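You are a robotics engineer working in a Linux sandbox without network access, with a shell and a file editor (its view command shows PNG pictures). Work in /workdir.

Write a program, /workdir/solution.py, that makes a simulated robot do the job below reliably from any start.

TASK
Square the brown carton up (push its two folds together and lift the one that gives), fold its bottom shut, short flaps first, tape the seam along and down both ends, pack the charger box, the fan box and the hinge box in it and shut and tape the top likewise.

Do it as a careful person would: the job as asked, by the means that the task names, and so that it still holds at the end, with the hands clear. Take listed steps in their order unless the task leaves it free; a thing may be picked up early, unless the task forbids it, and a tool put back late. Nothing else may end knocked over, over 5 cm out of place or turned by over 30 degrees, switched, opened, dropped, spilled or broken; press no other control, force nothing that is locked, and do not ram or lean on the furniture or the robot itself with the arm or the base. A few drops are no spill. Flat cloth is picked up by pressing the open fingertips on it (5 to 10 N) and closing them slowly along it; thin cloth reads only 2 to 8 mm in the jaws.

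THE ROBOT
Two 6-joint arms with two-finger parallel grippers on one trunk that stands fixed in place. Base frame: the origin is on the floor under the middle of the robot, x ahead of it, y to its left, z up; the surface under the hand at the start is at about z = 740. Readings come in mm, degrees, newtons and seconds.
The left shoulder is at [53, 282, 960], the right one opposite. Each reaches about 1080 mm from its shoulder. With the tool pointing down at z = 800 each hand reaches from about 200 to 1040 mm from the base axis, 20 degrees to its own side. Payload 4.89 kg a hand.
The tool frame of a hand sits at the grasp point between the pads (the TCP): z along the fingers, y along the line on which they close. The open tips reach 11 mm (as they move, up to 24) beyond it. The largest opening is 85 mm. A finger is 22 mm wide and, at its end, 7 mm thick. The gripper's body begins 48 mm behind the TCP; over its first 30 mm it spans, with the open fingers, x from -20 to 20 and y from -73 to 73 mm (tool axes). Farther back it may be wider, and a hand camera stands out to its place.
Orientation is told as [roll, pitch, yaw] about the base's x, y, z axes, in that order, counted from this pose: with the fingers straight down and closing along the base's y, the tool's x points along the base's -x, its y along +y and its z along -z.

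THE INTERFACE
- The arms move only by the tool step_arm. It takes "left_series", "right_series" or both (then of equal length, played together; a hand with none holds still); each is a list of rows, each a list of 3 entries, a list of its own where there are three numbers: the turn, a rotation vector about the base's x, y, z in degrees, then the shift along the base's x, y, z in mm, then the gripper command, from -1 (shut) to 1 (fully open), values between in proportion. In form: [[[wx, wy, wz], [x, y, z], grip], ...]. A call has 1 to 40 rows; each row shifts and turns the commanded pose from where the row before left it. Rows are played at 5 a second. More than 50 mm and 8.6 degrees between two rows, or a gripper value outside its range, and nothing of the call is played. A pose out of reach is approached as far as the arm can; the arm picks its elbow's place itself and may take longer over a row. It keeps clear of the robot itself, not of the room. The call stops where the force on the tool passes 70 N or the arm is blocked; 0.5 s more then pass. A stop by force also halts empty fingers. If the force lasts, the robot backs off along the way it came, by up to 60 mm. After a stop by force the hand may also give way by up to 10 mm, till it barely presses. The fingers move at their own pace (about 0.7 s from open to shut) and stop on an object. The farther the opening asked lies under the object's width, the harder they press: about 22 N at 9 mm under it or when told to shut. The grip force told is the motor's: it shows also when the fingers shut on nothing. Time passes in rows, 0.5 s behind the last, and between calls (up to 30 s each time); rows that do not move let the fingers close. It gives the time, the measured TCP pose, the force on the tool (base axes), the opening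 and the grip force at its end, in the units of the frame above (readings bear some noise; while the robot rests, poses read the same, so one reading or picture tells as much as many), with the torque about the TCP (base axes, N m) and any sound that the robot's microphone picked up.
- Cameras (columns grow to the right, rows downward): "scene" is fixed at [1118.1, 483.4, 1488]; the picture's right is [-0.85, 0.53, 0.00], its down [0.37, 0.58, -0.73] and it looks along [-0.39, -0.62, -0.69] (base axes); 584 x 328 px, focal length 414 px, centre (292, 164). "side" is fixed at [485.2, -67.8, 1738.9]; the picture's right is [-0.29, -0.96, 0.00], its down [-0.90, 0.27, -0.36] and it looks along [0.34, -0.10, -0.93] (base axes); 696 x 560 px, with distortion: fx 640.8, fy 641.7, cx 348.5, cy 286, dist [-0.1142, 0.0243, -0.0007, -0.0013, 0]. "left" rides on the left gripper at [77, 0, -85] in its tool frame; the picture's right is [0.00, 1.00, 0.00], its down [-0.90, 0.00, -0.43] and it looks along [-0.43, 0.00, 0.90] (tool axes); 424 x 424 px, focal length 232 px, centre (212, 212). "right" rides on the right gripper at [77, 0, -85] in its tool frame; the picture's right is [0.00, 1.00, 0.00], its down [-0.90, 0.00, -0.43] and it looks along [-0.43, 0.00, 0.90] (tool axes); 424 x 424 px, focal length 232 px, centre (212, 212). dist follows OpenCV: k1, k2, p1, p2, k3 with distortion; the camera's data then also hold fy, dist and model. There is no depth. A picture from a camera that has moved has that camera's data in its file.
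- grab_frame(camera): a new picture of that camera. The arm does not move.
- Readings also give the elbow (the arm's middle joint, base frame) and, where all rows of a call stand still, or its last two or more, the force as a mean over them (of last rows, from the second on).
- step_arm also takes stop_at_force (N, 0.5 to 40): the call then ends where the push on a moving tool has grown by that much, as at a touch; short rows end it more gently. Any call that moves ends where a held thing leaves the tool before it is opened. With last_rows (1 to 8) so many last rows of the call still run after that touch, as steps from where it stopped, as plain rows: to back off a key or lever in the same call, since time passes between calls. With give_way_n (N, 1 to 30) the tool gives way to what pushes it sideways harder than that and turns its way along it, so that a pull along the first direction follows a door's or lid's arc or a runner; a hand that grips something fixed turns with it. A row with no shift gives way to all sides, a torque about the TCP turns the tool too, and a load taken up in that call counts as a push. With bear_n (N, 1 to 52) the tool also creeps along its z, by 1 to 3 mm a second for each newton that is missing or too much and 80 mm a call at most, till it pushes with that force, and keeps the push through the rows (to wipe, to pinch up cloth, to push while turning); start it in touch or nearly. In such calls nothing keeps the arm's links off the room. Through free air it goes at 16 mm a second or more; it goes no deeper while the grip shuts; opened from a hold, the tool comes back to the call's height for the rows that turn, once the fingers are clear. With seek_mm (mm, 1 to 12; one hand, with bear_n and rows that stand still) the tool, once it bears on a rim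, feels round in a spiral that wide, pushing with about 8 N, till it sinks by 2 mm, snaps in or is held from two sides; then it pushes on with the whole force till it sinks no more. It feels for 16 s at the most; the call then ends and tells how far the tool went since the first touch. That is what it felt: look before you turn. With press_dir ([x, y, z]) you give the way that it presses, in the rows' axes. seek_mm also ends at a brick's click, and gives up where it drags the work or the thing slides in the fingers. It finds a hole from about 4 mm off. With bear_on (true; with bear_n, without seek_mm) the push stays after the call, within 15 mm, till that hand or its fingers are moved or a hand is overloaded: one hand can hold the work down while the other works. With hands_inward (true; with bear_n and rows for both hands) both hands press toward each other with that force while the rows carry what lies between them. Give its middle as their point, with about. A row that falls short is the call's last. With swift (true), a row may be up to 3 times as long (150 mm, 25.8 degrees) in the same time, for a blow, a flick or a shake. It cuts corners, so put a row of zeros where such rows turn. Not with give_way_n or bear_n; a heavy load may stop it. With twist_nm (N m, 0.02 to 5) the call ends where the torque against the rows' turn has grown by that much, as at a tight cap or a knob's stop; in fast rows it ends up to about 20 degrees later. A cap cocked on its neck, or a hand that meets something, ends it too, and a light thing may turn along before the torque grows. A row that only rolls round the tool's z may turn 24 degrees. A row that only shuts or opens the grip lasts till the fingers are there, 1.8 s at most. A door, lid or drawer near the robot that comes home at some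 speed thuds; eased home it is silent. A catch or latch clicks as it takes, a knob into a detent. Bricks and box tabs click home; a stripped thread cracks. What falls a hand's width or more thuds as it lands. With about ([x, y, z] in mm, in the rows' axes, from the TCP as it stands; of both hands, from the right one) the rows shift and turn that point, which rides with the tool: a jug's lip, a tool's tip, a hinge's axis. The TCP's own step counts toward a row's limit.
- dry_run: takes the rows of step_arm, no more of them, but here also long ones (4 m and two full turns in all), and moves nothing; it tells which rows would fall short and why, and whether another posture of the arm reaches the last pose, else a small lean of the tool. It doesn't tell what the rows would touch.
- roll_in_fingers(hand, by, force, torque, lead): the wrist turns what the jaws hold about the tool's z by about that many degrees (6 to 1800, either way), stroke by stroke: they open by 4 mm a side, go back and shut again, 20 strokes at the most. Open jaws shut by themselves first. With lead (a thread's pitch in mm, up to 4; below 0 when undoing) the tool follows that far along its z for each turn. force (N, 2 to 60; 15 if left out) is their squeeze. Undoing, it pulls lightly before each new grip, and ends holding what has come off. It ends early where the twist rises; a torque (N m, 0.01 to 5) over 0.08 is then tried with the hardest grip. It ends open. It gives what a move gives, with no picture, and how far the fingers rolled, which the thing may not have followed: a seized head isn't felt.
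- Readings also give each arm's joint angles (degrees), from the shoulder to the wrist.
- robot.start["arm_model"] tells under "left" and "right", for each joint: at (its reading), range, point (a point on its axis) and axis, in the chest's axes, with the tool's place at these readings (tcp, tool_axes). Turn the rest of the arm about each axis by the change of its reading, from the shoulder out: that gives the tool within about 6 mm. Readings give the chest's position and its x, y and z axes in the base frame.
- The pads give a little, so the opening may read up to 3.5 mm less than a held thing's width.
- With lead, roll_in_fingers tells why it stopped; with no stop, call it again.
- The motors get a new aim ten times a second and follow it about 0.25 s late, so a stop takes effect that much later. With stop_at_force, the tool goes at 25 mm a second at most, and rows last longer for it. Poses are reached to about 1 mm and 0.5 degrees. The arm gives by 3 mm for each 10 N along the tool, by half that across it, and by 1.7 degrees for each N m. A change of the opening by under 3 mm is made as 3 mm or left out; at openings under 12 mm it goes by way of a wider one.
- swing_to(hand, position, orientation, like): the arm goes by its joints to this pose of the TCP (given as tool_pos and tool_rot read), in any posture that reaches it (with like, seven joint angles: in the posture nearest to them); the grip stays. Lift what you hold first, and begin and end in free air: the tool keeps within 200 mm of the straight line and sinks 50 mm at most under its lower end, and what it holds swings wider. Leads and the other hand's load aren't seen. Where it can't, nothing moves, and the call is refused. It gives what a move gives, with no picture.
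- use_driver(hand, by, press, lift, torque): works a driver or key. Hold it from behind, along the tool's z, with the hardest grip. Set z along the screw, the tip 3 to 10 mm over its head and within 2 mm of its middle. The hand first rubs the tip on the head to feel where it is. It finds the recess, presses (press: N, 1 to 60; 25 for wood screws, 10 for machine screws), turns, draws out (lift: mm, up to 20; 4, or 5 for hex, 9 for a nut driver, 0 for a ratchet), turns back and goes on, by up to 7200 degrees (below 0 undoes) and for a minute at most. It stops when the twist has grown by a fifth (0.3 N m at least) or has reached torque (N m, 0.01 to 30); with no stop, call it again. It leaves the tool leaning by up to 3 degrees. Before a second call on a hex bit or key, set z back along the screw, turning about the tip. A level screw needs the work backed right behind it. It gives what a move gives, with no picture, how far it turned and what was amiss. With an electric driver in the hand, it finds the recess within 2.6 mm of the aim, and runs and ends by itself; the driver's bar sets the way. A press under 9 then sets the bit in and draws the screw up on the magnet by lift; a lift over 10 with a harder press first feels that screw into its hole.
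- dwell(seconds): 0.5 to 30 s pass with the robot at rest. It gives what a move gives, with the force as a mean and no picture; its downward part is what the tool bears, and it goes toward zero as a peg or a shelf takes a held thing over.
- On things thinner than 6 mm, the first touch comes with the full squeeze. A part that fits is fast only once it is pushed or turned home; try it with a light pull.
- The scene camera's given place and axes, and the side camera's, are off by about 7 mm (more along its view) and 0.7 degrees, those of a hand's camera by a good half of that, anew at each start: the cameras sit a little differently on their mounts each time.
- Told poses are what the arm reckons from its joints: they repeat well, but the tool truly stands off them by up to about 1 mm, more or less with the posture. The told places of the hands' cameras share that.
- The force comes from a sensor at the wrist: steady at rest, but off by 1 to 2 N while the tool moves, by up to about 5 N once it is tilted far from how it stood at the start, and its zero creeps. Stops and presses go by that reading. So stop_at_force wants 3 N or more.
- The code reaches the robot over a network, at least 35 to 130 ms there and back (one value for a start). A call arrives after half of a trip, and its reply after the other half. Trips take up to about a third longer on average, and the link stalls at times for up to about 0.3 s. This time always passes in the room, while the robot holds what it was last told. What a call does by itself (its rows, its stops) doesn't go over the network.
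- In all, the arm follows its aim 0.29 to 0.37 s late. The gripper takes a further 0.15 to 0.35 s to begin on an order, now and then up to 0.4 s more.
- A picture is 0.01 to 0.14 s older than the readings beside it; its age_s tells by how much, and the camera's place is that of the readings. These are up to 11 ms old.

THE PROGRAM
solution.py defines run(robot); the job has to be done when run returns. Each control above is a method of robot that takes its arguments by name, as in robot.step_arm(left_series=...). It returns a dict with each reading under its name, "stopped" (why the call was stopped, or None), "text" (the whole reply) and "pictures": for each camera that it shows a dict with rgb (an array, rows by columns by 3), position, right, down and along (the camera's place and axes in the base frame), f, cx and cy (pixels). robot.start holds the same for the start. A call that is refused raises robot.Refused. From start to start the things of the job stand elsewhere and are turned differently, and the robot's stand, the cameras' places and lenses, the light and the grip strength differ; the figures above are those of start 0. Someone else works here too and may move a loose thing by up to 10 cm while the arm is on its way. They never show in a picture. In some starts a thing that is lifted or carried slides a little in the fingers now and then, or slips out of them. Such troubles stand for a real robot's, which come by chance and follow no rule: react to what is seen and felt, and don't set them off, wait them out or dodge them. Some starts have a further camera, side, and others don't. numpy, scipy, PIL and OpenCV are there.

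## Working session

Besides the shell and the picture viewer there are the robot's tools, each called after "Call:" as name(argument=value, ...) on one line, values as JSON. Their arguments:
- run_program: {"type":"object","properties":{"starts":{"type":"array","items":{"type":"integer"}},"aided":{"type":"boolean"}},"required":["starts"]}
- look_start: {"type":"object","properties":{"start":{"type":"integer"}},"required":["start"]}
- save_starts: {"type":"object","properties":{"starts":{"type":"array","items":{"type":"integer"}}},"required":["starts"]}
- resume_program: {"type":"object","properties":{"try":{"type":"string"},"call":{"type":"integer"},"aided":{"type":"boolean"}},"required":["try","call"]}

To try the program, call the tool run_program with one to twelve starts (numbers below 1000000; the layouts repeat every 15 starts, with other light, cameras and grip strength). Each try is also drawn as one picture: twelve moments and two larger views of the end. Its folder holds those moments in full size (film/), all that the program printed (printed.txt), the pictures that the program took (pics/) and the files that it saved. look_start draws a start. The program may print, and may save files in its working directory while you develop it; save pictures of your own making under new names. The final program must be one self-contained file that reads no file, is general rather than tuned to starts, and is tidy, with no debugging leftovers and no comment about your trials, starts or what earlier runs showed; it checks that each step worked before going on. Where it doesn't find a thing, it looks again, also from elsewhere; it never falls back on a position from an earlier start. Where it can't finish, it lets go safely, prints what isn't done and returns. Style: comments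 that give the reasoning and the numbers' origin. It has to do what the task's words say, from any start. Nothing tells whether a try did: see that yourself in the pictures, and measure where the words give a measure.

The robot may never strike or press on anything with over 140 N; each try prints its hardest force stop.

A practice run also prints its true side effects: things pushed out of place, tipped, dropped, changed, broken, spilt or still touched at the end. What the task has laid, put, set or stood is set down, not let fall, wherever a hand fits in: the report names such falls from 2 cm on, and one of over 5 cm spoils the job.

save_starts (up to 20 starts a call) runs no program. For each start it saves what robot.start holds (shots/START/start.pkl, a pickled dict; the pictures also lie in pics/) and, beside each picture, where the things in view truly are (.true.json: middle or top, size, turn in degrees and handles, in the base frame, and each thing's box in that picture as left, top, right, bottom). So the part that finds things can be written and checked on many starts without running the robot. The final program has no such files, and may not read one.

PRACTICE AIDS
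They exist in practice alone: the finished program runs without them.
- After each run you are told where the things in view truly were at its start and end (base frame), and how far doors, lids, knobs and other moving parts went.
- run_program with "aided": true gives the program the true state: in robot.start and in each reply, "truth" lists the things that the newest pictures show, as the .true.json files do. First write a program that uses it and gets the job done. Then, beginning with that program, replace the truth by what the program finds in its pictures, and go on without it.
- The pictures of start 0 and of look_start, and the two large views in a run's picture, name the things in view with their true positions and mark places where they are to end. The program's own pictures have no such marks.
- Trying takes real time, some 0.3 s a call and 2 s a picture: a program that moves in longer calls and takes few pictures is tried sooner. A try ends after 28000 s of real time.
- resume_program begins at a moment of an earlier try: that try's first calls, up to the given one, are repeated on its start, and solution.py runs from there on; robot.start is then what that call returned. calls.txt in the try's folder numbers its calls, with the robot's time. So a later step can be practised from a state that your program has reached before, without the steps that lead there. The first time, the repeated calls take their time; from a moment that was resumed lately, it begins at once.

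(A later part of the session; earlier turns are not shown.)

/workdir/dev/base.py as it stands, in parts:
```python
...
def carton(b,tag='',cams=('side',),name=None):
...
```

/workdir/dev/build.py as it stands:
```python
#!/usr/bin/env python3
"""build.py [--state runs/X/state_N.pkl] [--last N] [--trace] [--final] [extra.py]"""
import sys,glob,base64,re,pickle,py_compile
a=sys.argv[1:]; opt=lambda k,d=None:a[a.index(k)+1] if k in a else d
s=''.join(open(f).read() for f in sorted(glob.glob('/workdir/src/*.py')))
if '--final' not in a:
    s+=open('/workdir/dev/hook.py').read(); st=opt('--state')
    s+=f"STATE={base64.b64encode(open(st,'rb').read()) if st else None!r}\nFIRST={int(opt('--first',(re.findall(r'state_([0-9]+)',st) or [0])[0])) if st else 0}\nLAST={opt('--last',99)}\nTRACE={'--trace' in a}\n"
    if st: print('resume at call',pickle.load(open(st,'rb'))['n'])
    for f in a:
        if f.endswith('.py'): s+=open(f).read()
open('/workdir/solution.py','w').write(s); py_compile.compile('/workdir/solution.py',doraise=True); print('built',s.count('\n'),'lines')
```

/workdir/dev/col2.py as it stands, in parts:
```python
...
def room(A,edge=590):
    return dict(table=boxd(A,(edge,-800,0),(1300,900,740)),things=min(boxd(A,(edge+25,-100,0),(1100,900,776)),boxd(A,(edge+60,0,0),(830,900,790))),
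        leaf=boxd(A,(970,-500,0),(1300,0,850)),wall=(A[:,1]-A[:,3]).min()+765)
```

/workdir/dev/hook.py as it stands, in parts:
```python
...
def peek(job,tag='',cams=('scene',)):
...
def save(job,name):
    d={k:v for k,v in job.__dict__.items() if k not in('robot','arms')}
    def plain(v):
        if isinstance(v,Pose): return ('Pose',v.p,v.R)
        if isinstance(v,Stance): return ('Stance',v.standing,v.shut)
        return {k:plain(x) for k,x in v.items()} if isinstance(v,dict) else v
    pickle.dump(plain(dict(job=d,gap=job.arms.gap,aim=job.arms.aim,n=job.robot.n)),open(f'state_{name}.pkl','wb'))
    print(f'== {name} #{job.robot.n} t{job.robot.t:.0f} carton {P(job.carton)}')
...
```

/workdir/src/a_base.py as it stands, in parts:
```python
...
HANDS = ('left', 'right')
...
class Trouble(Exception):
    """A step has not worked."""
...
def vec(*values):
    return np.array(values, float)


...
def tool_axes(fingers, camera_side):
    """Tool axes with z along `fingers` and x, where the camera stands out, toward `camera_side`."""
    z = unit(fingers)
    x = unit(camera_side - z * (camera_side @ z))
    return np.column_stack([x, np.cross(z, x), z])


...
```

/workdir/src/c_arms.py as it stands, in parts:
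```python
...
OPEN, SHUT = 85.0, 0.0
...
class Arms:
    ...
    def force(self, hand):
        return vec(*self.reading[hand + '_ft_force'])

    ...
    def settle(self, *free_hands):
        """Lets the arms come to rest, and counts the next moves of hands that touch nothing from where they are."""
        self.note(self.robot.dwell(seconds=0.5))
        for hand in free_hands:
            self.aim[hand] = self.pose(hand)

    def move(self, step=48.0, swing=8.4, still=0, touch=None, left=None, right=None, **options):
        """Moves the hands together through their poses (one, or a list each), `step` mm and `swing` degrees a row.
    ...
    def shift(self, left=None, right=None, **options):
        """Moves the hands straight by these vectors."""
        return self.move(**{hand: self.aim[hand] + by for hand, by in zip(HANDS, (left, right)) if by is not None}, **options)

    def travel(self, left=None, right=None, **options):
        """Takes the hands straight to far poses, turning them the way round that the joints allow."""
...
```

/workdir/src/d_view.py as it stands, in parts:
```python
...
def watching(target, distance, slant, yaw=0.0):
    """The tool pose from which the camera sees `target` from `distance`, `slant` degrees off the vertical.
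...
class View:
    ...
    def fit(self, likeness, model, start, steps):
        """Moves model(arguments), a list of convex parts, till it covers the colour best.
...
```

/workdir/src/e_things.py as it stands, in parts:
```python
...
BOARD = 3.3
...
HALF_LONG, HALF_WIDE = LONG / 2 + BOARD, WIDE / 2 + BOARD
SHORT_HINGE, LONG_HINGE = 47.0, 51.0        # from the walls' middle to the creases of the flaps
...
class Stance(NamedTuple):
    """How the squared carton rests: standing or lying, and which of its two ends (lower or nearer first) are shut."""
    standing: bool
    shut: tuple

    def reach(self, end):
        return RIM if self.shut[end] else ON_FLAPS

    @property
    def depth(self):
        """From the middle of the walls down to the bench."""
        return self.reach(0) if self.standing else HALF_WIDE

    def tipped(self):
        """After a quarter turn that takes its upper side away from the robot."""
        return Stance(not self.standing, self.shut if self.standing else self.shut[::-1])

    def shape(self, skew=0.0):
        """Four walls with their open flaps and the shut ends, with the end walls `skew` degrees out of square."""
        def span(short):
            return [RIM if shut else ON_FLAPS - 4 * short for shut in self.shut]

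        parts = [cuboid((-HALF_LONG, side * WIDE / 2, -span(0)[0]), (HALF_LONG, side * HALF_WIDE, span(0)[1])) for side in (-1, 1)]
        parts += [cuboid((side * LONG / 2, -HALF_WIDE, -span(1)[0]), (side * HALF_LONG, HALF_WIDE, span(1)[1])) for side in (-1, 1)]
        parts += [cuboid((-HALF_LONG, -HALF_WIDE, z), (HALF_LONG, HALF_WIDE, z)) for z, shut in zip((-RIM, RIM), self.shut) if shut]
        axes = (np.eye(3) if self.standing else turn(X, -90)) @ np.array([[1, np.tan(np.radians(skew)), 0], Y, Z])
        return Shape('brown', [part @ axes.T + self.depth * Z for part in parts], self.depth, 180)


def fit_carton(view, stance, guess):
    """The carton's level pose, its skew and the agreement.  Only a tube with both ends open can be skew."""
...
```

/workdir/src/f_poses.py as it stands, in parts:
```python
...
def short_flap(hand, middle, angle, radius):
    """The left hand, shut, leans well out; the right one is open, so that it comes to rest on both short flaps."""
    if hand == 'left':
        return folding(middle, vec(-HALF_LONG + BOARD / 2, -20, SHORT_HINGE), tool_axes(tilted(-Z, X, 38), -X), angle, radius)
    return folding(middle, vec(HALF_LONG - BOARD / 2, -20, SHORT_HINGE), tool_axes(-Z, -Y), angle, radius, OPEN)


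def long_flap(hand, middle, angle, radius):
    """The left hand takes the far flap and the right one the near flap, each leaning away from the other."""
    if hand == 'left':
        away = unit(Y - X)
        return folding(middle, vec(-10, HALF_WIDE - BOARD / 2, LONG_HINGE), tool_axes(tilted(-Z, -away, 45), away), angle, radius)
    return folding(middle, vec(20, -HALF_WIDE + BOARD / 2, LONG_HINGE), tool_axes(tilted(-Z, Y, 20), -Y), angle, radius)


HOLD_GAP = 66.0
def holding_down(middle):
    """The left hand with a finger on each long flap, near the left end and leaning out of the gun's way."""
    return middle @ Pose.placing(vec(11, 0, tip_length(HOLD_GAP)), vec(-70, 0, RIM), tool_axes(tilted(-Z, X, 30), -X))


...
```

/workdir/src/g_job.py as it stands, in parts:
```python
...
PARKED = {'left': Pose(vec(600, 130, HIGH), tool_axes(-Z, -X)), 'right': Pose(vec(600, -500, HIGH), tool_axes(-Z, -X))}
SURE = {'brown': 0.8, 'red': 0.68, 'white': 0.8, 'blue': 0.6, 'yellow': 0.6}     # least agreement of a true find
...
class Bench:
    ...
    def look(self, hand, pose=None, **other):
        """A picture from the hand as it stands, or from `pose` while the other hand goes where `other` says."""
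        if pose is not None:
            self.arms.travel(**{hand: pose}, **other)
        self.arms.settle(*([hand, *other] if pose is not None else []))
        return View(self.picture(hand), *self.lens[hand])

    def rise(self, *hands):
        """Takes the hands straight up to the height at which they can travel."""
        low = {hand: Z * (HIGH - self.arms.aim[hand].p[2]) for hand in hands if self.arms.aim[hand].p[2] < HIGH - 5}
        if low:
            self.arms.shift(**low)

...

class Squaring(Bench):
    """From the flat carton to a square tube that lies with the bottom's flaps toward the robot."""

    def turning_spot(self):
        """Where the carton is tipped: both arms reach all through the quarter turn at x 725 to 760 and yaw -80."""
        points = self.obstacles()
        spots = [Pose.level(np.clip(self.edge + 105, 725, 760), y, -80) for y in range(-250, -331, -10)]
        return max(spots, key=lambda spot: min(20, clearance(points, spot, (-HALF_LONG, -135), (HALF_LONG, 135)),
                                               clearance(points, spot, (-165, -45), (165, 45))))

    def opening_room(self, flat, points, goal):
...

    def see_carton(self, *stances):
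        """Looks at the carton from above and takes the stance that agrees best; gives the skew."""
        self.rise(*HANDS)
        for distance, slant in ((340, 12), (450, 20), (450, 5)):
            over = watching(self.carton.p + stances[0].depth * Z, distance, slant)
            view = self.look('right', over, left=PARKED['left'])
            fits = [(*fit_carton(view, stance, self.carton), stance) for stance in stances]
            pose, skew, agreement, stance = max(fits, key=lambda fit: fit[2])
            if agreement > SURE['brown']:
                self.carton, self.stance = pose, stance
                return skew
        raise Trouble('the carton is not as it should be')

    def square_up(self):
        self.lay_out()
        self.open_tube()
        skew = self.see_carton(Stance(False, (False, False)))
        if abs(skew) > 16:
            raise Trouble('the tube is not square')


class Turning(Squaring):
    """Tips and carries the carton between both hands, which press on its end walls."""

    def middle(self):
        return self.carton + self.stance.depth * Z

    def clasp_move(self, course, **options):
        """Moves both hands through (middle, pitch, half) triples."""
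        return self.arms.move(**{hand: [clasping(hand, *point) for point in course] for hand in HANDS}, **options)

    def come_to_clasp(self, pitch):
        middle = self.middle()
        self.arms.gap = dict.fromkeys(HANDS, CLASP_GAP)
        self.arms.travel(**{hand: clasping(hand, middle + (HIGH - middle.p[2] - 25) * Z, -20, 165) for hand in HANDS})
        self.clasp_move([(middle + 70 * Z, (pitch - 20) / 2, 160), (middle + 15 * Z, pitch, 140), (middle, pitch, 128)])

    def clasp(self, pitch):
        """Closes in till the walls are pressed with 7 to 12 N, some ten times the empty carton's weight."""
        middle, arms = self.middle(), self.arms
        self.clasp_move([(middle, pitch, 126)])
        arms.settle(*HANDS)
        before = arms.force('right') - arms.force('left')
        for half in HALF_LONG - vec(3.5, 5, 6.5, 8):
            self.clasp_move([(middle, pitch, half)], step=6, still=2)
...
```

```bash
cd /workdir && sed -n 60,109p dev/job.py; cat dev/gunlib.py; cat dev/t2.py; cat dev/col2.py; cat dev/v.py
```

```text
    ws=[P(C,gam1,25,122),P(C+Z*20,gam1,10,145)]; b.path({h:[w[h] for w in ws] for h in H},step=8); carton(b,'let go',cams=('scene','side'),name='stood')
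    return C
def tube(b):
    """truth: centre and gam of the standing carton"""
    b.truth={}
    for c in('side','scene'): b.snap(c)
    T=b.truth; gam=-T['brown carton']['yaw']; s,a=axes(gam); c=V(*T['brown carton']['centre'])
    k=T.get('brown carton back wall'); C=(c+V(*k['centre']))/2 if k else c+a*76.6
    return C,gam
def flap_tip(hinge,out,R,th,r,half,ln):
    """TCP that puts the fingertip on the outer face of a flap bent inward by th"""
    c,sn=cs(th); rad=Z*c-out*sn; n=out*c+Z*sn
    return hinge+rad*r+n*(1.65+abs(R[:,0]@n)*half[0]+abs(R[:,1]@n)*half[1])-R[:,2]*ln
def short_flaps(b,C,gam):
    s,a=axes(gam); H={'left':-s,'right':s}; c,sn=cs(20)
    R={h:frame_zx(-o*sn-Z*c,o) for h,o in H.items()}
    w=lambda h,th,r=52,off=0:(flap_tip(C+H[h]*111.6+Z*47,H[h],R[h],th,r,(11,7),23.8)+H[h]*off,R[h],-1)
    both(b,*w('left',0,70,35),*w('right',0,70,35))
    b.path({h:[w(h,0,56,10)]+[w(h,t) for t in range(0,86,5)] for h in H},step=12); carton(b,85)
    b.path({h:[w(h,t) for t in range(90,151,5)] for h in H},step=4,stop_at_force=4); carton(b,'limit',name='lim')
    T=b.truth; top=max(t['now'] for n,t in T.items() if 'flap' in n and ('left' in n or 'right' in n)); top=int(top)
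    b.path({h:[w(h,t) for t in range(top-5,40,-10)] for h in H},step=12); carton(b,'rest')
    b.path({h:[w(h,t) for t in list(range(45,top,10))+[top-1]] for h in H},step=12); carton(b,'again'); b.r.dwell(seconds=30)
    b.path({h:[w(h,t) for t in range(top-5,40,-10)] for h in H},step=12); carton(b,'rest30')
    b.path({h:[(b.c(h)+Z*70+H[h]*30,)] for h in H})
def long_flaps(b,C,gam):
    s,a=axes(gam); H={'left':-a,'right':a}; S={'left':-s,'right':s}; c,sn=cs(32)
    R={h:frame_zx(-o*sn-Z*c,o) for h,o in S.items()}
    w=lambda h,th,r=56,off=0:(flap_tip(C+S[h]*12+H[h]*76.6+Z*51,H[h],R[h],th,r,(11,7),23.8)+H[h]*off,R[h],-1)
    for h in H: print(h,ik(h,*w(h,0,100,15)[:2]),ik(h,*w(h,90)[:2]))
    b.path({h:[(b.c(h)+Z*(w(h,0,100,15)[0][2]-b.c(h)[2]),),w(h,0,100,15),w(h,0,58,12)] for h in H})
    o=b.path({h:[w(h,t) for t in range(0,41,5)] for h in H},step=6,stop_at_force=9); st=o['stopped']; carton(b,40)
    if st: return
    b.path({h:[w(h,t) for t in range(45,81,5)] for h in H},step=12); carton(b,80)
    b.path({h:[w(h,t) for t in range(85,106,5)] for h in H},step=4,stop_at_force=5); carton(b,'limit',cams=('side','scene'),name='l90')
    b.r.dwell(seconds=5)
    b.path({h:[w(h,t) for t in range(85,30,-10)] for h in H},step=12); carton(b,'rest')
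    b.path({h:[(b.c(h)+Z*40+S[h]*80,)] for h in H}); carton(b,'end',cams=('side','scene'),name='end')
def hold_flaps(b,C,gam,sv=-70,lean=30):
    s,a=axes(gam); c,sn=cs(lean); R=frame_zx(s*sn-Z*c,-s)
    p=at(C+s*sv+Z*52.7,R,V(11,0,11))
    jgo(b,'left',p+Z*75,R,1); b.go('left',p+Z*8,step=10); carton(b,'near',name='h0')
    b.go('left',p-Z*15,step=2,stop_at_force=7); print('top',b.p('left')-p); b.go('left',b.c('left')-Z*3); carton(b,'held',cams=('side','scene'),name='h1')
def take_gun(b):
    jgo(b,'right',V(720,-560,980),rpy(0,0,0),1); b.snap("right"); b.snap("side")
    T=b.truth.get('red tape gun',dict(yaw=5,handles=[[717,-598,769]])); u=rot(Z,T['yaw'])@V(1,0,0); hd=V(*T['handles'][0])
    R=frame_zx(u*np.sin(np.radians(35))-Z*np.cos(np.radians(35)),Z); p=hd+u*35+Z*3
    jgo(b,'right',p-R[:,2]*70+Z*50,R,G(50)); b.go('right',p-R[:,2]*70); b.go('right',p,R,step=20)
    b.go('right',g=-1,hold=4); b.go('right',p+Z*150,step=15); gun(b,'lift')
HG=(V(-23.4,0,-23.6),np.column_stack([V(.7071,0,.7071),V(0,-1,0),V(.7071,0,-.7071)]))
Z=V(0,0,1)
ROLLER=V(235.4,-33.7,0)
def gunpose(roller,m,phi):
    """gun frame (origin handle centre; columns u,w,z) for roller centre, travel direction m, handle elevation phi"""
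    a=np.radians(phi); u=-(np.cos(a)*m+np.sin(a)*Z); w=-np.sin(a)*m+np.cos(a)*Z
    Gm=np.column_stack([u,w,np.cross(u,w)]); return roller-Gm@ROLLER,Gm
def inhand(b):
    T=b.truth['red tape gun']; R=b.R('right'); p=b.p('right'); hd=R.T@(V(*T['handles'][0])-p); c=R.T@(V(*T['centre'])-p)
    u=c-hd; u[1]=0; u=unit(u); w=V(0,-1,0); return V(hd[0],0,hd[2]),np.column_stack([u,w,np.cross(u,w)])
def mkH(psi,hd=(-22.7,0,-22)):
    c,sn=cs(psi); u=V(sn,0,c); w=V(0,-1,0); return V(*hd),np.column_stack([u,w,np.cross(u,w)])
def tool(H,roller,m,phi):
    o,Gm=gunpose(roller,m,phi); R=Gm@H[1].T; return o-R@H[0],R
def roller_now(b,H): return b.p('right')+b.R('right')@(H[0]+H[1]@ROLLER)
def mean(b,tag,s=1.0):
    o=b.take(b.r.dwell(seconds=s)); print('   mean',tag,o['right_ft_force'],o['right_torque'],'L',o['left_ft_force'])
exec(open('dev/v.py').read()); exec(open('dev/col2.py').read())
import sys
H=gun_in_hand()
def states(M,far=105,near=17):
    S=[]
    for a,b,r in((0,0,64),(45,40,64),(88,60,35),(88,90,35)): S.append((f'sh{b}',short_flap('left',M,a,r),0,short_flap('right',M,b,65),85,None))
    for a in(0,45,90): S.append((f'lf{a}',long_flap('left',M,a,56),0,short_flap('right',M,90,65),85,None))
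    for a in(0,45,90): S.append((f'rf{a}',long_flap('left',M,90,50),0,long_flap('right',M,a,56),0,None))
    T=RIM+8
    for n,w in(('far',(122,RIM-60,far)),('cor',(120,T,far)),('top',(100,T,85)),('mid',(10,T,85))): S.append((n,holding_down(M),66,rolling(M,H,*w),22,1))
    for n,w in(('m2',(10,T,85)),('m3',(-40,T,70)),('m4',(-80,T,50)),('nc',(-115,T,30)),('nw',(-122,RIM-10,near)),('ne',(-122,RIM-60,near)),('off',(-190,RIM,near))): S.append((n,long_flap('left',M,90,22),0,rolling(M,H,*w),22,1))
    return S
def ev(x,y,gam,z,edge=590,show=False,**k):
    M=Pose.level(x,y,-gam,z); m=999
    for n,L,gl,R,gr,g in states(M,**k):
        if not reaches('left',L): return 'L-'+n
        if not reaches('right',R): return 'R-'+n
        A=balls('left',L,gl); B=balls('right',R,gr)
        if g: B=np.vstack([B,gunballs(R@H)])
        d=dict(arm=dist(A,B)+(20 if not g else 0),**{'l'+k[:2]:v for k,v in room(balls('left',L,gl,('tips',)),edge).items()},**{'r'+k[:2]:v for k,v in room(B,edge).items() if z>850 or k!='things'})
        if show: print(n,{k:round(v) for k,v in d.items() if v<70},joints_for('left',L),joints_for('right',R))
        w=min(d,key=d.get)
        if d[w]<m: m=d[w]; W=n+w
    return f'{W}{m:.0f}'
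if __name__=='__main__':
  ev(735,-240,45,867,show=True)
  for z in(867,792.7):
    print(z)
    for y in(-200,-240,-280):
        for x in(720,760,800): print(f'  {x} {y}',*[f'{g}:{ev(x,y,g,z):9s}' for g in(30,35,40,45,50,55)])
# offline capsule model on top of src
def links(h,P):
    q=joints_for(h,P)
    if q is None: return None
    q1,q2,q3,q4,q5,q6=q; e=heading(q1); n=heading(q1+90); d=lambda a:tilted(Z,e,a)
    S=SHOULDER; E=S+425*d(q2); W1=E+392*d(q2+q3); a5=d(q2+q3-q4+90); W2=W1+134*n; W=W2+100*a5
    L=np.array([S+138*n,E+138*n,E,W1,W2,W]); 
    if h=='left': L[:,1]*=-1
    return L
def seg(a,b,r,step=20):
    n=int(np.ceil(np.linalg.norm(b-a)/step))+1; return np.column_stack([np.linspace(a,b,n),np.full(n,r)])
def handballs(P,gap):
    p=P.p; x,y,z=P.R.T; o=gap/2+3.5; t=tip_length(gap); k=45+gap*.12
    return dict(w3=seg(p-z*262,p-z*115,40),
      cam=np.vstack([seg(p+x*84-z*88,p+x*84-z*88,17),seg(p+x*40-z*110,p+x*80-z*92,8,8)]),block=seg(p-x*42-z*100,p-x*42-z*112,20,10),
      hand=np.vstack([seg(p-z*66-y*k,p-z*66+y*k,20,8),seg(p-z*90-y*20,p-z*90+y*20,30,8)]+[seg(p-z*45+y*j*(o+13),p+z*(t-32)+y*j*(o+7),12,8) for j in(-1,1)]),
      tips=np.vstack([seg(p+z*(t-30)+y*j*o+x*i,p+z*(t-3.5)+y*j*o+x*i,3.5,6) for j in(-1,1) for i in(-7.5,0,7.5)]))
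def parts(h,P,gap=0):
    L=links(h,P)
    if L is None: return None
    S,E2,E,W1,W2,W=L; n=unit(W2-W1); a5=unit(W-W2)
    return dict(upper=seg(S,E2,60),elbow=seg(E2+n*10,E,60),fore=seg(E,W1,45),w1=seg(W1-n*20,W2,45),w2=seg(W2-a5*20,W,45),**handballs(P,gap))
def balls(h,P,gap=0,skip=()):
    d=parts(h,P,gap); return None if d is None else np.vstack([v for k,v in d.items() if k not in skip])
def gunballs(G):
    L=[seg(vec(-45,0,0),vec(50,0,0),20,10),seg(vec(235,-34,-15),vec(235,-34,15),11,10),seg(vec(160,0,-16),vec(220,-15,-16),12,10),seg(vec(160,25,0),vec(212,-5,0),24,10)]
    L+=[np.array([[127+32*np.cos(t),25+32*np.sin(t),0,30]]) for t in np.arange(8)*np.pi/4]
    B=np.vstack(L); B[:,:3]=G.at(B[:,:3]); return B
def dist(A,B): return (np.linalg.norm(A[:,None,:3]-B[None,:,:3],axis=2)-A[:,None,3]-B[None,:,3]).min()
def boxd(A,lo,hi,P=None):
    c=A[:,:3] if P is None else P.local(A[:,:3])
    return (np.linalg.norm(np.maximum(0,np.maximum(vec(*lo)-c,c-vec(*hi))),axis=1)-A[:,3]).min()
def room(A,edge=590):
    return dict(table=boxd(A,(edge,-800,0),(1300,900,740)),things=min(boxd(A,(edge+25,-100,0),(1100,900,776)),boxd(A,(edge+60,0,0),(830,900,790))),
        leaf=boxd(A,(970,-500,0),(1300,0,850)),wall=(A[:,1]-A[:,3]).min()+765)
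import json,glob,pickle,time
for f in sorted(glob.glob('/workdir/src/*.py')): exec(compile(open(f).read(),f,'exec'))
np.set_printoptions(precision=1,suppress=True,linewidth=200)
def loadpic(name):
    d=json.load(open(name+'.json')); d['rgb']=cv2.imread(name+'.png')[:,:,::-1].copy(); return d
def toolof(pic):
    ax=np.column_stack([-np.array(pic['down']),pic['right'],pic['along']]); R=Rotation.from_matrix(ax@CAMERA_AXES.T).as_matrix()
    return Pose(vec(*pic['position'])-R@CAMERA_AT,R)
def truth(name):
    d=json.load(open(name+'.true.json'))
    return {t['name']:t for t in d} if isinstance(d,list) else d
def draw(view,pic,parts,sc=2,im=None,col=(0,255,0)):
    if im is None: im=cv2.resize((255*(pic['rgb'][:,:,::-1]/255.)**0.75).astype(np.uint8),None,fx=sc,fy=sc,interpolation=cv2.INTER_CUBIC)
    for p in parts: cv2.polylines(im,[cv2.convexHull(np.round(((view.pixels(p)+0.5)*sc-0.5).clip(-1e4,1e4)*16).astype(np.int32))],True,col,1,cv2.LINE_AA,shift=4)
    return im
def mont(ims,n,out='/workdir/tmp/a.png'):
    ims=list(ims)
    while len(ims)%n: ims.append(np.zeros_like(ims[0]))
    cv2.imwrite(out,np.vstack([np.hstack(ims[i:i+n]) for i in range(0,len(ims),n)]))
_cal={}
def cview(d,n):
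    h=n[0]
    if (d,h) not in _cal:
        P=[loadpic(f'{d}/{h}{k}') for k in '01']; _cal[d,h]=(camera_shift(P),View(P[0]).cast)
    pic=loadpic(f'{d}/{n}'); sh,cast=_cal[d,h]; return View(pic,sh,cast),pic
```

```bash
cd /workdir && python3 - <<'E'
s=open('src/g_job.py').read()
i=s.index('\n\nclass Squaring'); j=s.index('\n\nclass Turning')
open('src/g_bench.py','w').write(s[:i]); open('src/h_square.py','w').write(s[i:j]); open('src/i_turn.py','w').write(s[j:])
E
rm src/g_job.py
python3 - <<'E'
s=open('/workdir/src/h_square.py').read()
a=s.index('    def see_carton'); b=s.index('    def square_up')
s=s[:a]+s[b:]
open('/workdir/src/h_square.py','w').write(s)
s=open('/workdir/src/g_bench.py').read()
s+='''
    def middle(self):
        return self.carton + self.stance.depth * Z

    def see_carton(self, *stances, held=False):
        """Looks at the carton from above and takes the stance that agrees best; gives the skew.

        The left hand gets out of the way unless it holds the flaps.
        """
        self.rise(*HANDS[held:])
        top = self.carton.p + (stances[0].depth + stances[0].height - 40) * Z
        for distance, slant, yaw in ((340, 14, 0), (400, 24, 20), (400, 5, 0)):
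            view = self.look('right', watching(top, distance, slant, yaw + 35 * held), **({} if held else {'left': PARKED['left']}))
            fits = [(*fit_carton(view, stance, self.carton), stance) for stance in stances]
            pose, skew, agreement, stance = max(fits, key=lambda fit: fit[2])
            if agreement > SURE['brown']:
                self.carton, self.stance = pose, stance
                return skew
        raise Trouble('the carton is not as it should be')
'''
open('/workdir/src/g_bench.py','w').write(s)
s=open('/workdir/src/i_turn.py').read()
s=s.replace('''    def middle(self):
        return self.carton + self.stance.depth * Z

''','')
open('/workdir/src/i_turn.py','w').write(s)
s=open('/workdir/src/e_things.py').read()
s=s.replace('''    def tipped(self):''','''    @property
    def height(self):
        """From the middle of the walls up to the top."""
        return self.reach(1) if self.standing else HALF_WIDE

    def with_top(self, shut):
        return Stance(True, (self.shut[0], shut))

    def tipped(self):''')
open('/workdir/src/e_things.py','w').write(s)
E
cat > src/j_fold.py <<'E'


class Folding(Turning):
    """Shuts the upper end of the standing carton.  A flap springs half way back, so one hand always holds."""

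    def fold_short_flaps(self):
        """Both at once, so that their pushes cancel; the right hand's two fingers end on one flap each."""
        arms, middle = self.arms, self.middle()
        arms.gap = {'left': SHUT, 'right': OPEN}
        start = {hand: short_flap(hand, middle, -12, 62) for hand in HANDS}
        arms.travel(**{hand: start[hand] + 60 * Z for hand in HANDS})
        arms.move(**start)
        # The left flap leads, and its finger slides toward the crease to make room.
        course = ((0, 63, 0), (22, 63, 20), (45, 63, 40), (70, 50, 50), (88, 35, 60), (88, 35, 75), (88, 35, 90))
        arms.move(left=[short_flap('left', middle, angle, radius) for angle, radius, _ in course],
                  right=[short_flap('right', middle, angle, 65) for _, _, angle in course], step=8)

    def fold_long_flap(self, hand):
        arms, middle = self.arms, self.middle()
        start = long_flap(hand, middle, -12, 60)
        arms.shift(**{hand: Z * (start.p[2] + 50 - arms.aim[hand].p[2])})
        arms.gap[hand] = SHUT
        arms.travel(**{hand: start + 50 * Z})
        arms.move(**{hand: start})
        if arms.move(**{hand: [long_flap(hand, middle, angle, 56) for angle in range(0, 81, 10)]}, step=5, touch=12):
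            raise Trouble('a long flap jams')
        arms.move(**{hand: long_flap(hand, middle, 89, 56)}, step=3)

    def hold_down(self):
        """The left hand comes down on both long flaps and keeps pressing, whatever the right one does."""
        arms, hold = self.arms, holding_down(self.middle())
        arms.gap['left'] = HOLD_GAP
        arms.travel(left=hold + 75 * Z)
        arms.move(left=hold + 5 * Z, step=8)
        arms.move(left=hold + 2 * Z, still=8, bear_n=15, press_dir=[0, 0, -1], bear_on=True)

    def fold_shut(self):
        arms, middle = self.arms, self.middle()
        self.fold_short_flaps()
        for hand in HANDS:
            self.fold_long_flap(hand)
        arms.move(**{hand: [long_flap(hand, middle, angle, 56) for angle in (75, 60, 45)] + [long_flap(hand, middle, 45, 56) + 50 * Z]
                     for hand in HANDS}, step=15)
        self.rise('right')
        arms.travel(right=PARKED['right'])
        self.hold_down()
        self.see_carton(self.stance.with_top(True), held=True)
E
cat > src/z_run.py <<'E'


class Job(Folding):
    def steps(self):
        return [('the things are not found', self.survey), ('the carton is not squared up', self.square_up),
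                ('the bottom is not folded shut', self.stand_bottom_up), ('the bottom is not folded shut', self.fold_shut)]
E
cat > tmp/x.py <<'E'
def experiment(job):
    for n in ('fold_short_flaps','fold_long_flap','hold_down'):
        def wrapit(f,n=n):
            def g(*a):
                if n=='hold_down': peek(job,'before',('scene','side'))
                f(*a); peek(job,n,('scene','side'))
            return g
        setattr(job,n,wrapit(getattr(job,n)))
    job.fold_shut(); save(job,'4')
E
python3 dev/build.py --state runs/035_start3/state_3.pkl --trace tmp/x.py
```

```text
resume at call 58
built 1096 lines
```

Call:
resume_program(try="035_start3", call=58, aided=true)

```text
start 3: the program crashed; ended at 183 s after 32 calls; force stops 0; side effects: carton back bottom is still touched; carton front bottom is still touched; picture: runs/036_start3/film.png
truly, at the start (base frame, mm): brown carton middle [808.0, -178.0, 742.0], turned -115.0 degrees; charger box middle [686.0, 28.0, 758.0], turned -158.0 degrees; brown carton inside top [767.0, -159.0, 818.0], turned -115.0 degrees; fan box middle [855.0, 14.0, 752.0], turned -34.0 degrees; hinge box middle [1001.0, 53.0, 753.0], turned 27.0 degrees; brown carton back bottom flap middle [665.0, -277.0, 751.0], turned to 0.0 degrees (shut 90.0, open 0.0); brown carton back wall middle [745.0, -314.0, 751.0], turned to 178.0 degrees (shut 90.0, open 0.0); brown carton back top flap middle [826.0, -351.0, 751.0], turned to 0.0 degrees (shut 90.0, open 0.0); brown carton front bottom flap middle [727.0, -141.0, 742.0], turned to 0.0 degrees (shut 90.0, open 0.0); brown carton left bottom flap middle [745.0, -110.0, 748.0], turned to 0.0 degrees (shut 90.0, open 0.0); brown carton left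 wall middle [822.0, -146.0, 748.0], turned to 2.0 degrees (shut 90.0, open 0.0); green plug middle [836.0, 160.0, 746.0], turned 1.0 degrees; brown carton front top flap middle [889.0, -215.0, 742.0], turned to 0.0 degrees (shut 90.0, open 0.0); white plug middle [866.0, 184.0, 746.0], turned 1.0 degrees; brown carton left top flap middle [900.0, -181.0, 748.0], turned to 0.0 degrees (shut 90.0, open 0.0)
truly, at the end (base frame, mm): brown carton middle [661.0, -294.0, 866.0], turned -41.0 degrees; charger box middle [686.0, 28.0, 758.0], turned -158.0 degrees; brown carton inside top [712.0, -236.0, 911.0], turned -41.0 degrees; fan box middle [855.0, 14.0, 752.0], turned -34.0 degrees; hinge box middle [1001.0, 53.0, 753.0], turned 27.0 degrees; brown carton left bottom flap middle [657.0, -187.0, 913.0], turned to 89.7 degrees (shut 90.0, open 0.0); brown carton back bottom flap middle [738.0, -207.0, 917.0], turned to 90.0 degrees (shut 90.0, open 0.0); brown carton front bottom flap middle [687.0, -265.0, 917.0], turned to 90.0 degrees (shut 90.0, open 0.0); brown carton left wall middle [628.0, -162.0, 866.0], turned to 89.9 degrees (shut 90.0, open 0.0); brown carton back wall middle [763.0, -179.0, 866.0], turned to 90.1 degrees (shut 90.0, open 0.0); brown carton right bottom flap middle [767.0, -285.0, 913.0], turned to 89.7 degrees (shut 90.0, open 0.0); brown carton left top flap middle [628.0, -162.0, 782.0], turned to -0.0 degrees (shut 90.0, open 0.0); brown carton back top flap middle [763.0, -179.0, 778.0], turned to 1.3 degrees (shut 90.0, open 0.0); brown carton right wall middle [796.0, -310.0, 866.0], turned to 89.9 degrees (shut 90.0, open 0.0); carton leaflet middle [1086.0, -232.0, 873.0], turned -86.0 degrees; green plug middle [836.0, 160.0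, 746.0], turned 1.0 degrees
truly, parts that move: brown carton back bottom flap turns from 90 (shut) to 0 (open) degrees: 0 at the start, 0 to 90 on the way, 90 at the end; brown carton back wall turns from 90 (shut) to 0 (open) degrees: 178 at the start, 45 to 178 on the way, 90.1 at the end; brown carton back top flap turns from 90 (shut) to 0 (open) degrees: 0 at the start, 0 to 2 on the way, 1.3 at the end; brown carton front bottom flap turns from 90 (shut) to 0 (open) degrees: 0 at the start, 0 to 90 on the way, 90 at the end; brown carton left bottom flap turns from 90 (shut) to 0 (open) degrees: 0 at the start, 0 to 89.7 on the way, 89.7 at the end; brown carton left wall turns from 90 (shut) to 0 (open) degrees: 2 at the start, 2 to 135 on the way, 89.9 at the end; brown carton front top flap turns from 90 (shut) to 0 (open) degrees: 0 at the start, 0 to 7.4 on the way, 1.6 at the end; brown carton left top flap turns from 90 (shut) to 0 (open) degrees: 0 at the start, 0 to 0 on the way, -0 at the end
 F[-0.7 -0.6  0.3] g0 
   #66 t147 l[ 779.7 -131.6  991.8] F[-0.3 -0.5  0.5] g0 
   #67 t152 l[ 727.3 -191.8  959. ] F[ 0.4 -0.3  8.6] g0 
   #68 t153 l[ 726.2 -192.5  954.1] F[ 1.3  1.8 15.5] g0 
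  <fold_long_flap> #70 t153 c[659.0, -297.0, 866.0] yaw-42.0 tilt90 kbf=75 ktf=1 kw=90 fbf=0 ftf=5 lbf=89 ltf=-0 lw=90 rbf=89 rtf=-0 rw=90 
   #71 t155 r[ 706.9 -246.8 1046.5] F[-0.3 -0.4  0.8] g85 
   #72 t157 r[ 662.2 -326.5 1046.3] F[ 0.6 -0.7 -0.8] g0 
   #73 t158 r[ 663.  -326.4 1009.7] F[-2.3 -0.2 27.6] g0 
   #74 t164 r[ 714.4 -268.9  954.6] F[-2.8 -3.7  3.7] g0 
   #75 t165 r[ 715.1 -268.1  947.8] F[-2.5 -3.3  5.3] g0 
  <fold_long_flap> #77 t165 c[660.0, -295.0, 866.0] yaw-42.0 tilt90 kbf=83 ktf=2 kw=90 fbf=86 ftf=3 lbf=89 ltf=-0 lw=90 rbf=89 rtf=-0 rw=90 
   #78 t168 l[ 740.  -177.6 1029. ] F[ 0.  -0.5 -0.4] g0 r[ 702.5 -282.3 1033.9] F[ 0.2 -1.  -0.9] g0 
   #79 t169 r[ 702.4 -282.5 1045. ] F[ 0.6 -1.3 -1.6] g0 
   #80 t172 r[ 600.1 -499.6 1045.1] F[ 0.9 -0.5  0.5] g0 
  <before> #82 t172 c[662.0, -293.0, 866.0] yaw-41.0 tilt90 kbf=45 ktf=2 kw=90 fbf=43 ftf=1 lbf=86 ltf=-0 lw=90 rbf=86 rtf=-0 rw=90 
   #83 t174 l[ 669.5 -186.3 1015.1] F[-0.1 -0.8  0.6] g66 
   #84 t177 l[ 669.9 -186.7  950. ] F[-0.5 -1.6  9.8] g67 
   #85 t179 l[ 669.4 -186.8  941.3] F[ 1.  -2.3 11.3] g68 
  <hold_down> #87 t179 c[662.0, -294.0, 866.0] yaw-41.0 tilt90 kbf=86 ktf=1 kw=90 fbf=87 ftf=2 lbf=90 ltf=-0 lw=90 rbf=90 rtf=-0 rw=90 
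   #88 t182 r[ 723.1 -230.6 1132.4] F[-0.9 -1.1  0.4] g0 
   #90 fit_carton Stance(standing=True, shut=(False, True)) (710,-234,-41.3) skew0.0 q0.94 true [ 712.  -236.5  866. ] yaw -41.0 k90.1
Traceback (most recent call last):
  File "solution.py", line 1079, in run
    if 'experiment' in globals(): return experiment(job)
                                         ~~~~~~~~~~^^^^^
  File "solution.py", line 1096, in experiment
    job.fold_shut(); save(job,'4')
                     ~~~~^^^^^^^^^
  File "solution.py", line 1067, in save
    pickle.dump(plain(dict(job=d,gap=job.arms.gap,aim=job.arms.aim,n=job.robot.n)),open(f'state_{name}.pkl','wb'))
    ~~~~~~~~~~~^^^^^^^^^^^^^^^^^^^^^^^^^^^^^^^^^^^^^^^^^^^^^^^^^^^^^^^^^^^^^^^^^^^^^^^^^^^^^^^^^^^^^^^^^^^^^^^^^^^
AttributeError: Can't get local object 'experiment.<locals>.wrapit.<locals>.g'
```

```bash
cd /workdir && head -12 runs/036_start3/printed.txt; ls runs/036_start3/pics | tr '\n' ' '; cat dev/mo.py
```

```text
   #59 t135 l[ 593.9 -146.7 1051.5] F[-0.5 -0.3  0.2] g0 r[ 769.4 -302.4 1045. ] F[-0.2  0.1  0.9] g85 
   #60 t136 l[ 594.4 -146.9  991.1] F[-0.5 -0.5  1. ] g0 r[ 769.6 -302.7  984.8] F[ 0.3 -0.5  0.7] g85 
   #61 t142 l[ 638.9 -186.3  943. ] F[ 0.8 -1.6  3.4] g0 r[ 707.5 -246.9  929.6] F[-0.5 -1.4  5.4] g86 
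  <fold_short_flaps> #63 t142 c[665.0, -287.0, 866.0] yaw-42.0 tilt90 kbf=0 ktf=0 kw=90 fbf=0 ftf=0 lbf=86 ltf=-0 lw=90 rbf=85 rtf=-0 rw=90 
   #64 t143 l[ 638.5 -186.3 1041.1] F[-0.9 -0.5  0. ] g0 
   #65 t146 l[ 779.8 -132.2 1041.2] F[-0.7 -0.6  0.3] g0 
   #66 t147 l[ 779.7 -131.6  991.8] F[-0.3 -0.5  0.5] g0 
   #67 t152 l[ 727.3 -191.8  959. ] F[ 0.4 -0.3  8.6] g0 
   #68 t153 l[ 726.2 -192.5  954.1] F[ 1.3  1.8 15.5] g0 
  <fold_long_flap> #70 t153 c[659.0, -297.0, 866.0] yaw-42.0 tilt90 kbf=75 ktf=1 kw=90 fbf=0 ftf=5 lbf=89 ltf=-0 lw=90 rbf=89 rtf=-0 rw=90 
   #71 t155 r[ 706.9 -246.8 1046.5] F[-0.3 -0.4  0.8] g85 
   #72 t157 r[ 662.2 -326.5 1046.3] F[ 0.6 -0.7 -0.8] g0 
077_right.json 077_right.png 082_scene.json 082_scene.png 083_side.json 083_side.png 090_scene.json 090_scene.png 091_side.json 091_side.png 098_scene.json 098_scene.png 099_side.json 099_side.png 103_scene.json 103_scene.png 104_side.json 104_side.png 108_scene.json 108_scene.png 109_side.json 109_side.png 112_right.json 112_right.png #!/usr/bin/env python3
"""mo.py out cols scale files... : montage"""
import sys,cv2,numpy as np,os
out,n,sc=sys.argv[1],int(sys.argv[2]),float(sys.argv[3]); fs=sys.argv[4:]
ims=[]
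for f in fs:
    im=cv2.imread(f); im=cv2.resize(im,None,fx=sc,fy=sc,interpolation=cv2.INTER_CUBIC if sc>1 else cv2.INTER_AREA)
    m=im.mean()
    if m<110: im=(255*(im/255.)**0.75).astype(np.uint8)
    cv2.putText(im,os.path.basename(f)[:-4],(4,16),0,0.55,(0,255,0),1); ims.append(im)
H=max(i.shape[0] for i in ims); W=max(i.shape[1] for i in ims)
ims=[cv2.copyMakeBorder(i,0,H-i.shape[0],0,W-i.shape[1],cv2.BORDER_CONSTANT) for i in ims]
while len(ims)%n: ims.append(np.zeros_like(ims[0]))
cv2.imwrite(out,np.vstack([np.hstack(ims[i:i+n]) for i in range(0,len(ims),n)]))
```

```bash
cd /workdir && python3 - <<'E'
s=open('dev/hook.py').read()
s=s.replace("if k not in('robot','arms')}","if k not in('robot','arms') and not callable(v)}")
open('dev/hook.py','w').write(s)
s=open('src/f_poses.py').read()
s=s.replace("vec(HALF_LONG - BOARD / 2, -20, SHORT_HINGE), tool_axes(-Z, -Y)","vec(HALF_LONG - BOARD / 2, -32, SHORT_HINGE), tool_axes(-Z, -Y)")
open('src/f_poses.py','w').write(s)
s=open('src/j_fold.py').read()
s=s.replace("(88, 35, 60), (88, 35, 75), (88, 35, 90))","(90, 35, 60), (92, 35, 78), (92, 35, 97))")
open('src/j_fold.py','w').write(s)
E
cat > tmp/x.py <<'E'
def experiment(job):
    arms,middle=job.arms,job.middle()
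    job.fold_short_flaps(); peek(job,'short',('side','scene'))
    def show(tag):
        arms.settle(); T=peek(job,f"{tag} L{arms.force('left')@middle.R} R{arms.force('right')@middle.R} dL{(arms.pose('left').p-arms.aim['left'].p)@middle.R} dR{(arms.pose('right').p-arms.aim['right'].p)@middle.R}",('scene',))
    for hand in HANDS:
        start = long_flap(hand, middle, -24, 62)
        arms.shift(**{hand: Z * (start.p[2] + 50 - arms.aim[hand].p[2])})
        arms.gap[hand] = SHUT
        arms.travel(**{hand: start + 50 * Z}); arms.move(**{hand: start})
        for a in range(0,100,12):
            arms.move(**{hand: [long_flap(hand, middle, k, np.interp(k,(0,55),(64,54))) for k in (a-6,a)]}, step=5); show(a)
E
python3 dev/build.py --state runs/035_start3/state_3.pkl tmp/x.py
```

```text
resume at call 58
built 1099 lines
```

Call:
resume_program(try="035_start3", call=58, aided=true)

```text
start 3: the program ran to its end; ended at 200 s after 65 calls; force stops 0; side effects: carton back bottom is still touched; carton front bottom is still touched; picture: runs/037_start3/film.png
truly, at the start (base frame, mm): brown carton middle [808.0, -178.0, 742.0], turned -115.0 degrees; charger box middle [686.0, 28.0, 758.0], turned -158.0 degrees; brown carton inside top [767.0, -159.0, 818.0], turned -115.0 degrees; fan box middle [855.0, 14.0, 752.0], turned -34.0 degrees; hinge box middle [1001.0, 53.0, 753.0], turned 27.0 degrees; brown carton back bottom flap middle [665.0, -277.0, 751.0], turned to 0.0 degrees (shut 90.0, open 0.0); brown carton back wall middle [745.0, -314.0, 751.0], turned to 178.0 degrees (shut 90.0, open 0.0); brown carton back top flap middle [826.0, -351.0, 751.0], turned to 0.0 degrees (shut 90.0, open 0.0); brown carton front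 bottom flap middle [727.0, -141.0, 742.0], turned to 0.0 degrees (shut 90.0, open 0.0); brown carton left bottom flap middle [745.0, -110.0, 748.0], turned to 0.0 degrees (shut 90.0, open 0.0); brown carton left wall middle [822.0, -146.0, 748.0], turned to 2.0 degrees (shut 90.0, open 0.0); green plug middle [836.0, 160.0, 746.0], turned 1.0 degrees; brown carton front top flap middle [889.0, -215.0, 742.0], turned to 0.0 degrees (shut 90.0, open 0.0); white plug middle [866.0, 184.0, 746.0], turned 1.0 degrees; brown carton left top flap middle [900.0, -181.0, 748.0], turned to 0.0 degrees (shut 90.0, open 0.0)
truly, at the end (base frame, mm): brown carton middle [665.0, -288.0, 866.0], turned -42.0 degrees; charger box middle [686.0, 28.0, 758.0], turned -158.0 degrees; brown carton inside top [716.0, -231.0, 911.0], turned -42.0 degrees; fan box middle [855.0, 14.0, 752.0], turned -34.0 degrees; hinge box middle [1001.0, 53.0, 753.0], turned 27.0 degrees; brown carton back bottom flap middle [746.0, -206.0, 917.0], turned to 90.0 degrees (shut 90.0, open 0.0); brown carton front bottom flap middle [690.0, -260.0, 918.0], turned to 88.9 degrees (shut 90.0, open 0.0); brown carton right bottom flap middle [774.0, -282.0, 913.0], turned to 89.7 degrees (shut 90.0, open 0.0); brown carton left bottom flap middle [663.0, -184.0, 913.0], turned to 89.7 degrees (shut 90.0, open 0.0); brown carton back wall middle [772.0, -178.0, 866.0], turned to 92.0 degrees (shut 90.0, open 0.0); brown carton right wall middle [801.0, -308.0, 866.0], turned to 88.0 degrees (shut 90.0, open 0.0); brown carton left wall middle [635.0, -158.0, 866.0], turned to 88.0 degrees (shut 90.0, open 0.0); brown carton back top flap middle [767.0, -182.0, 777.0], turned to 8.8 degrees (shut 90.0,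 open 0.0); brown carton front top flap middle [665.0, -288.0, 778.0], turned to 1.3 degrees (shut 90.0, open 0.0); brown carton left top flap middle [635.0, -158.0, 781.0], turned to -0.0 degrees (shut 90.0, open 0.0); brown carton right top flap middle [800.0, -309.0, 781.0], turned to -0.0 degrees (shut 90.0, open 0.0)
truly, parts that move: brown carton back bottom flap turns from 90 (shut) to 0 (open) degrees: 0 at the start, 0 to 90 on the way, 90 at the end; brown carton back wall turns from 90 (shut) to 0 (open) degrees: 178 at the start, 89.9 to 178 on the way, 92 at the end; brown carton back top flap turns from 90 (shut) to 0 (open) degrees: 0 at the start, -0.7 to 8.9 on the way, 8.8 at the end; brown carton front bottom flap turns from 90 (shut) to 0 (open) degrees: 0 at the start, 0 to 88.9 on the way, 88.9 at the end; brown carton left bottom flap turns from 90 (shut) to 0 (open) degrees: 0 at the start, 0 to 93.2 on the way, 89.7 at the end; brown carton left wall turns from 90 (shut) to 0 (open) degrees: 2 at the start, 2 to 90.1 on the way, 88 at the end; brown carton front top flap turns from 90 (shut) to 0 (open) degrees: 0 at the start, 0 to 9.5 on the way, 1.3 at the end; brown carton left top flap turns from 90 (shut) to 0 (open) degrees: 0 at the start, 0 to 0 on the way, -0 at the end
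w-43.0 tilt90 kbf=36 ktf=-0 kw=91 fbf=0 ftf=10 lbf=93 ltf=-0 lw=89 rbf=93 rtf=-0 rw=89 
  <72 L[-1.4  1.7  9.8] R[ 0.6 -0.4  3.9] dL[-0.2  1.2  6.9] dR[-1.3  0.7  2. ]> #87 t166 c[656.0, -298.0, 866.0] yaw-43.0 tilt90 kbf=52 ktf=-0 kw=91 fbf=0 ftf=10 lbf=93 ltf=-0 lw=89 rbf=93 rtf=-0 rw=89 
  <84 L[-0.  -1.2 10. ] R[0.2 2.7 3.6] dL[-0.3 -0.   5.9] dR[-1.4  1.4  2.2]> #90 t169 c[657.0, -297.0, 866.0] yaw-43.0 tilt90 kbf=71 ktf=0 kw=91 fbf=0 ftf=9 lbf=92 ltf=-0 lw=89 rbf=93 rtf=-0 rw=89 
  <96 L[-0.3 -1.1  8.2] R[0.  2.7 4.4] dL[-0.3  0.1  5.2] dR[-1.4  1.1  2.4]> #93 t171 c[657.0, -297.0, 866.0] yaw-43.0 tilt90 kbf=88 ktf=1 kw=91 fbf=0 ftf=9 lbf=92 ltf=-0 lw=89 rbf=93 rtf=-0 rw=89 
  <0 L[0.5 3.2 7.3] R[ 0.6 -4.3 -0.5] dL[-0.   2.   5.1] dR[-0.2  0.   0.4]> #99 t179 c[658.0, -297.0, 870.0] yaw-42.0 tilt91 kbf=90 ktf=-1 kw=91 fbf=9 ftf=1 lbf=90 ltf=-0 lw=89 rbf=90 rtf=-0 rw=89 
  <12 L[0.4 3.9 8.1] R[ 0.9 -6.   0.2] dL[-0.1  2.4  5.7] dR[-0.1  0.   1.7]> #102 t181 c[662.0, -292.0, 872.0] yaw-42.0 tilt92 kbf=90 ktf=2 kw=92 fbf=15 ftf=1 lbf=90 ltf=-0 lw=88 rbf=90 rtf=-0 rw=88 
  <24 L[0.1 3.3 7.5] R[ 1.4 -5.5  1.7] dL[-0.1  2.   5. ] dR[-0.2 -0.3  1.7]> #105 t184 c[665.0, -289.0, 870.0] yaw-42.0 tilt92 kbf=90 ktf=6 kw=92 fbf=24 ftf=1 lbf=90 ltf=-0 lw=88 rbf=90 rtf=-0 rw=88 
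  <36 L[0.3 3.1 7.2] R[-0.3 -5.6  2.6] dL[-0.1  1.8  4.8] dR[-0.3 -0.2  1.6]> #108 t187 c[665.0, -289.0, 870.0] yaw-42.0 tilt91 kbf=90 ktf=7 kw=92 fbf=36 ftf=1 lbf=90 ltf=-0 lw=88 rbf=90 rtf=-0 rw=88 
  <48 L[-0.   2.8  6.8] R[ 0.7 -5.4  1.9] dL[-0.2  1.7  4.5] dR[-0.4  0.   1.7]> #111 t189 c[665.0, -288.0, 869.0] yaw-42.0 tilt91 kbf=90 ktf=8 kw=92 fbf=47 ftf=1 lbf=90 ltf=-0 lw=88 rbf=90 rtf=-0 rw=88 
  <60 L[0.1 2.4 6. ] R[ 0.5 -5.2  2.2] dL[-0.2  1.3  4.2] dR[-0.5  0.4  1.6]> #114 t192 c[665.0, -288.0, 868.0] yaw-42.0 tilt91 kbf=90 ktf=8 kw=92 fbf=59 ftf=1 lbf=90 ltf=-0 lw=88 rbf=90 rtf=-0 rw=88 
  <72 L[0.4 1.4 5.5] R[ 1.2 -3.8  2.4] dL[-0.1  1.1  3.8] dR[-0.3  0.2  1.7]> #117 t195 c[665.0, -288.0, 866.0] yaw-42.0 tilt90 kbf=90 ktf=9 kw=92 fbf=69 ftf=1 lbf=90 ltf=-0 lw=88 rbf=90 rtf=-0 rw=88 
  <84 L[0.2 1.5 5.6] R[ 1.3 -3.9  5. ] dL[-0.1  1.1  3.8] dR[-0.3 -0.   2.9]> #120 t197 c[665.0, -288.0, 866.0] yaw-42.0 tilt90 kbf=90 ktf=9 kw=92 fbf=78 ftf=1 lbf=90 ltf=-0 lw=88 rbf=90 rtf=-0 rw=88 
  <96 L[0.2 1.3 5.3] R[-0.3 -3.7  5.2] dL[-0.2  1.1  3.8] dR[-0.1  0.3  3.6]> #123 t200 c[665.0, -288.0, 866.0] yaw-42.0 tilt90 kbf=90 ktf=9 kw=92 fbf=89 ftf=1 lbf=90 ltf=-0 lw=88 rbf=90 rtf=-0 rw=88
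```

```bash
cd /workdir && head -8 runs/037_start3/printed.txt
```

```text
  <short> #63 t142 c[665.0, -287.0, 866.0] yaw-43.0 tilt90 kbf=0 ktf=0 kw=91 fbf=0 ftf=0 lbf=92 ltf=-0 lw=89 rbf=92 rtf=-0 rw=89 
  <0 L[-0.8  0.3  0.3] R[1.2 0.4 4.4] dL[-0.1  1.  -0. ] dR[-0.8  1.   2. ]> #69 t150 c[666.0, -288.0, 866.0] yaw-43.0 tilt90 kbf=0 ktf=1 kw=91 fbf=0 ftf=0 lbf=92 ltf=-0 lw=89 rbf=94 rtf=-0 rw=89 
  <12 L[0.4 3.3 1.3] R[ 1.1 -2.   4.3] dL[-0.1  1.6  0.9] dR[-0.9  0.3  2.1]> #72 t152 c[665.0, -288.0, 866.0] yaw-43.0 tilt90 kbf=8 ktf=1 kw=91 fbf=0 ftf=1 lbf=93 ltf=-0 lw=89 rbf=94 rtf=-0 rw=89 
  <24 L[-0.2  4.   4. ] R[ 0.8 -1.4  4. ] dL[0.1 2.2 3. ] dR[-1.1  0.4  1.9]> #75 t155 c[661.0, -293.0, 866.0] yaw-43.0 tilt90 kbf=14 ktf=0 kw=91 fbf=0 ftf=5 lbf=93 ltf=-0 lw=89 rbf=94 rtf=-0 rw=89 
  <36 L[0.1 4.1 4.9] R[ 0.1 -1.2  4. ] dL[0.  1.8 3.9] dR[-1.4  0.4  1.8]> #78 t158 c[656.0, -298.0, 866.0] yaw-43.0 tilt90 kbf=20 ktf=0 kw=91 fbf=0 ftf=9 lbf=93 ltf=-0 lw=89 rbf=94 rtf=-0 rw=89 
  <48 L[-1.1  3.5  6.4] R[ 0.5 -1.   3.8] dL[-0.1  2.4  3.9] dR[-1.4  0.7  1.8]> #81 t161 c[656.0, -298.0, 866.0] yaw-43.0 tilt90 kbf=28 ktf=0 kw=91 fbf=0 ftf=9 lbf=93 ltf=-0 lw=89 rbf=93 rtf=-0 rw=89 
  <60 L[0.1 3.3 9. ] R[ 0.7 -0.6  4.1] dL[-0.4  2.6  5.9] dR[-1.4  0.8  1.9]> #84 t163 c[656.0, -298.0, 866.0] yaw-43.0 tilt90 kbf=36 ktf=-0 kw=91 fbf=0 ftf=10 lbf=93 ltf=-0 lw=89 rbf=93 rtf=-0 rw=89 
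  <72 L[-1.4  1.7  9.8] R[ 0.6 -0.4  3.9] dL[-0.2  1.2  6.9] dR[-1.3  0.7  2. ]> #87 t166 c[656.0, -298.0, 866.0] yaw-43.0 tilt90 kbf=52 ktf=-0 kw=91 fbf=0 ftf=10 lbf=93 ltf=-0 lw=89 rbf=93 rtf=-0 rw=89 
```

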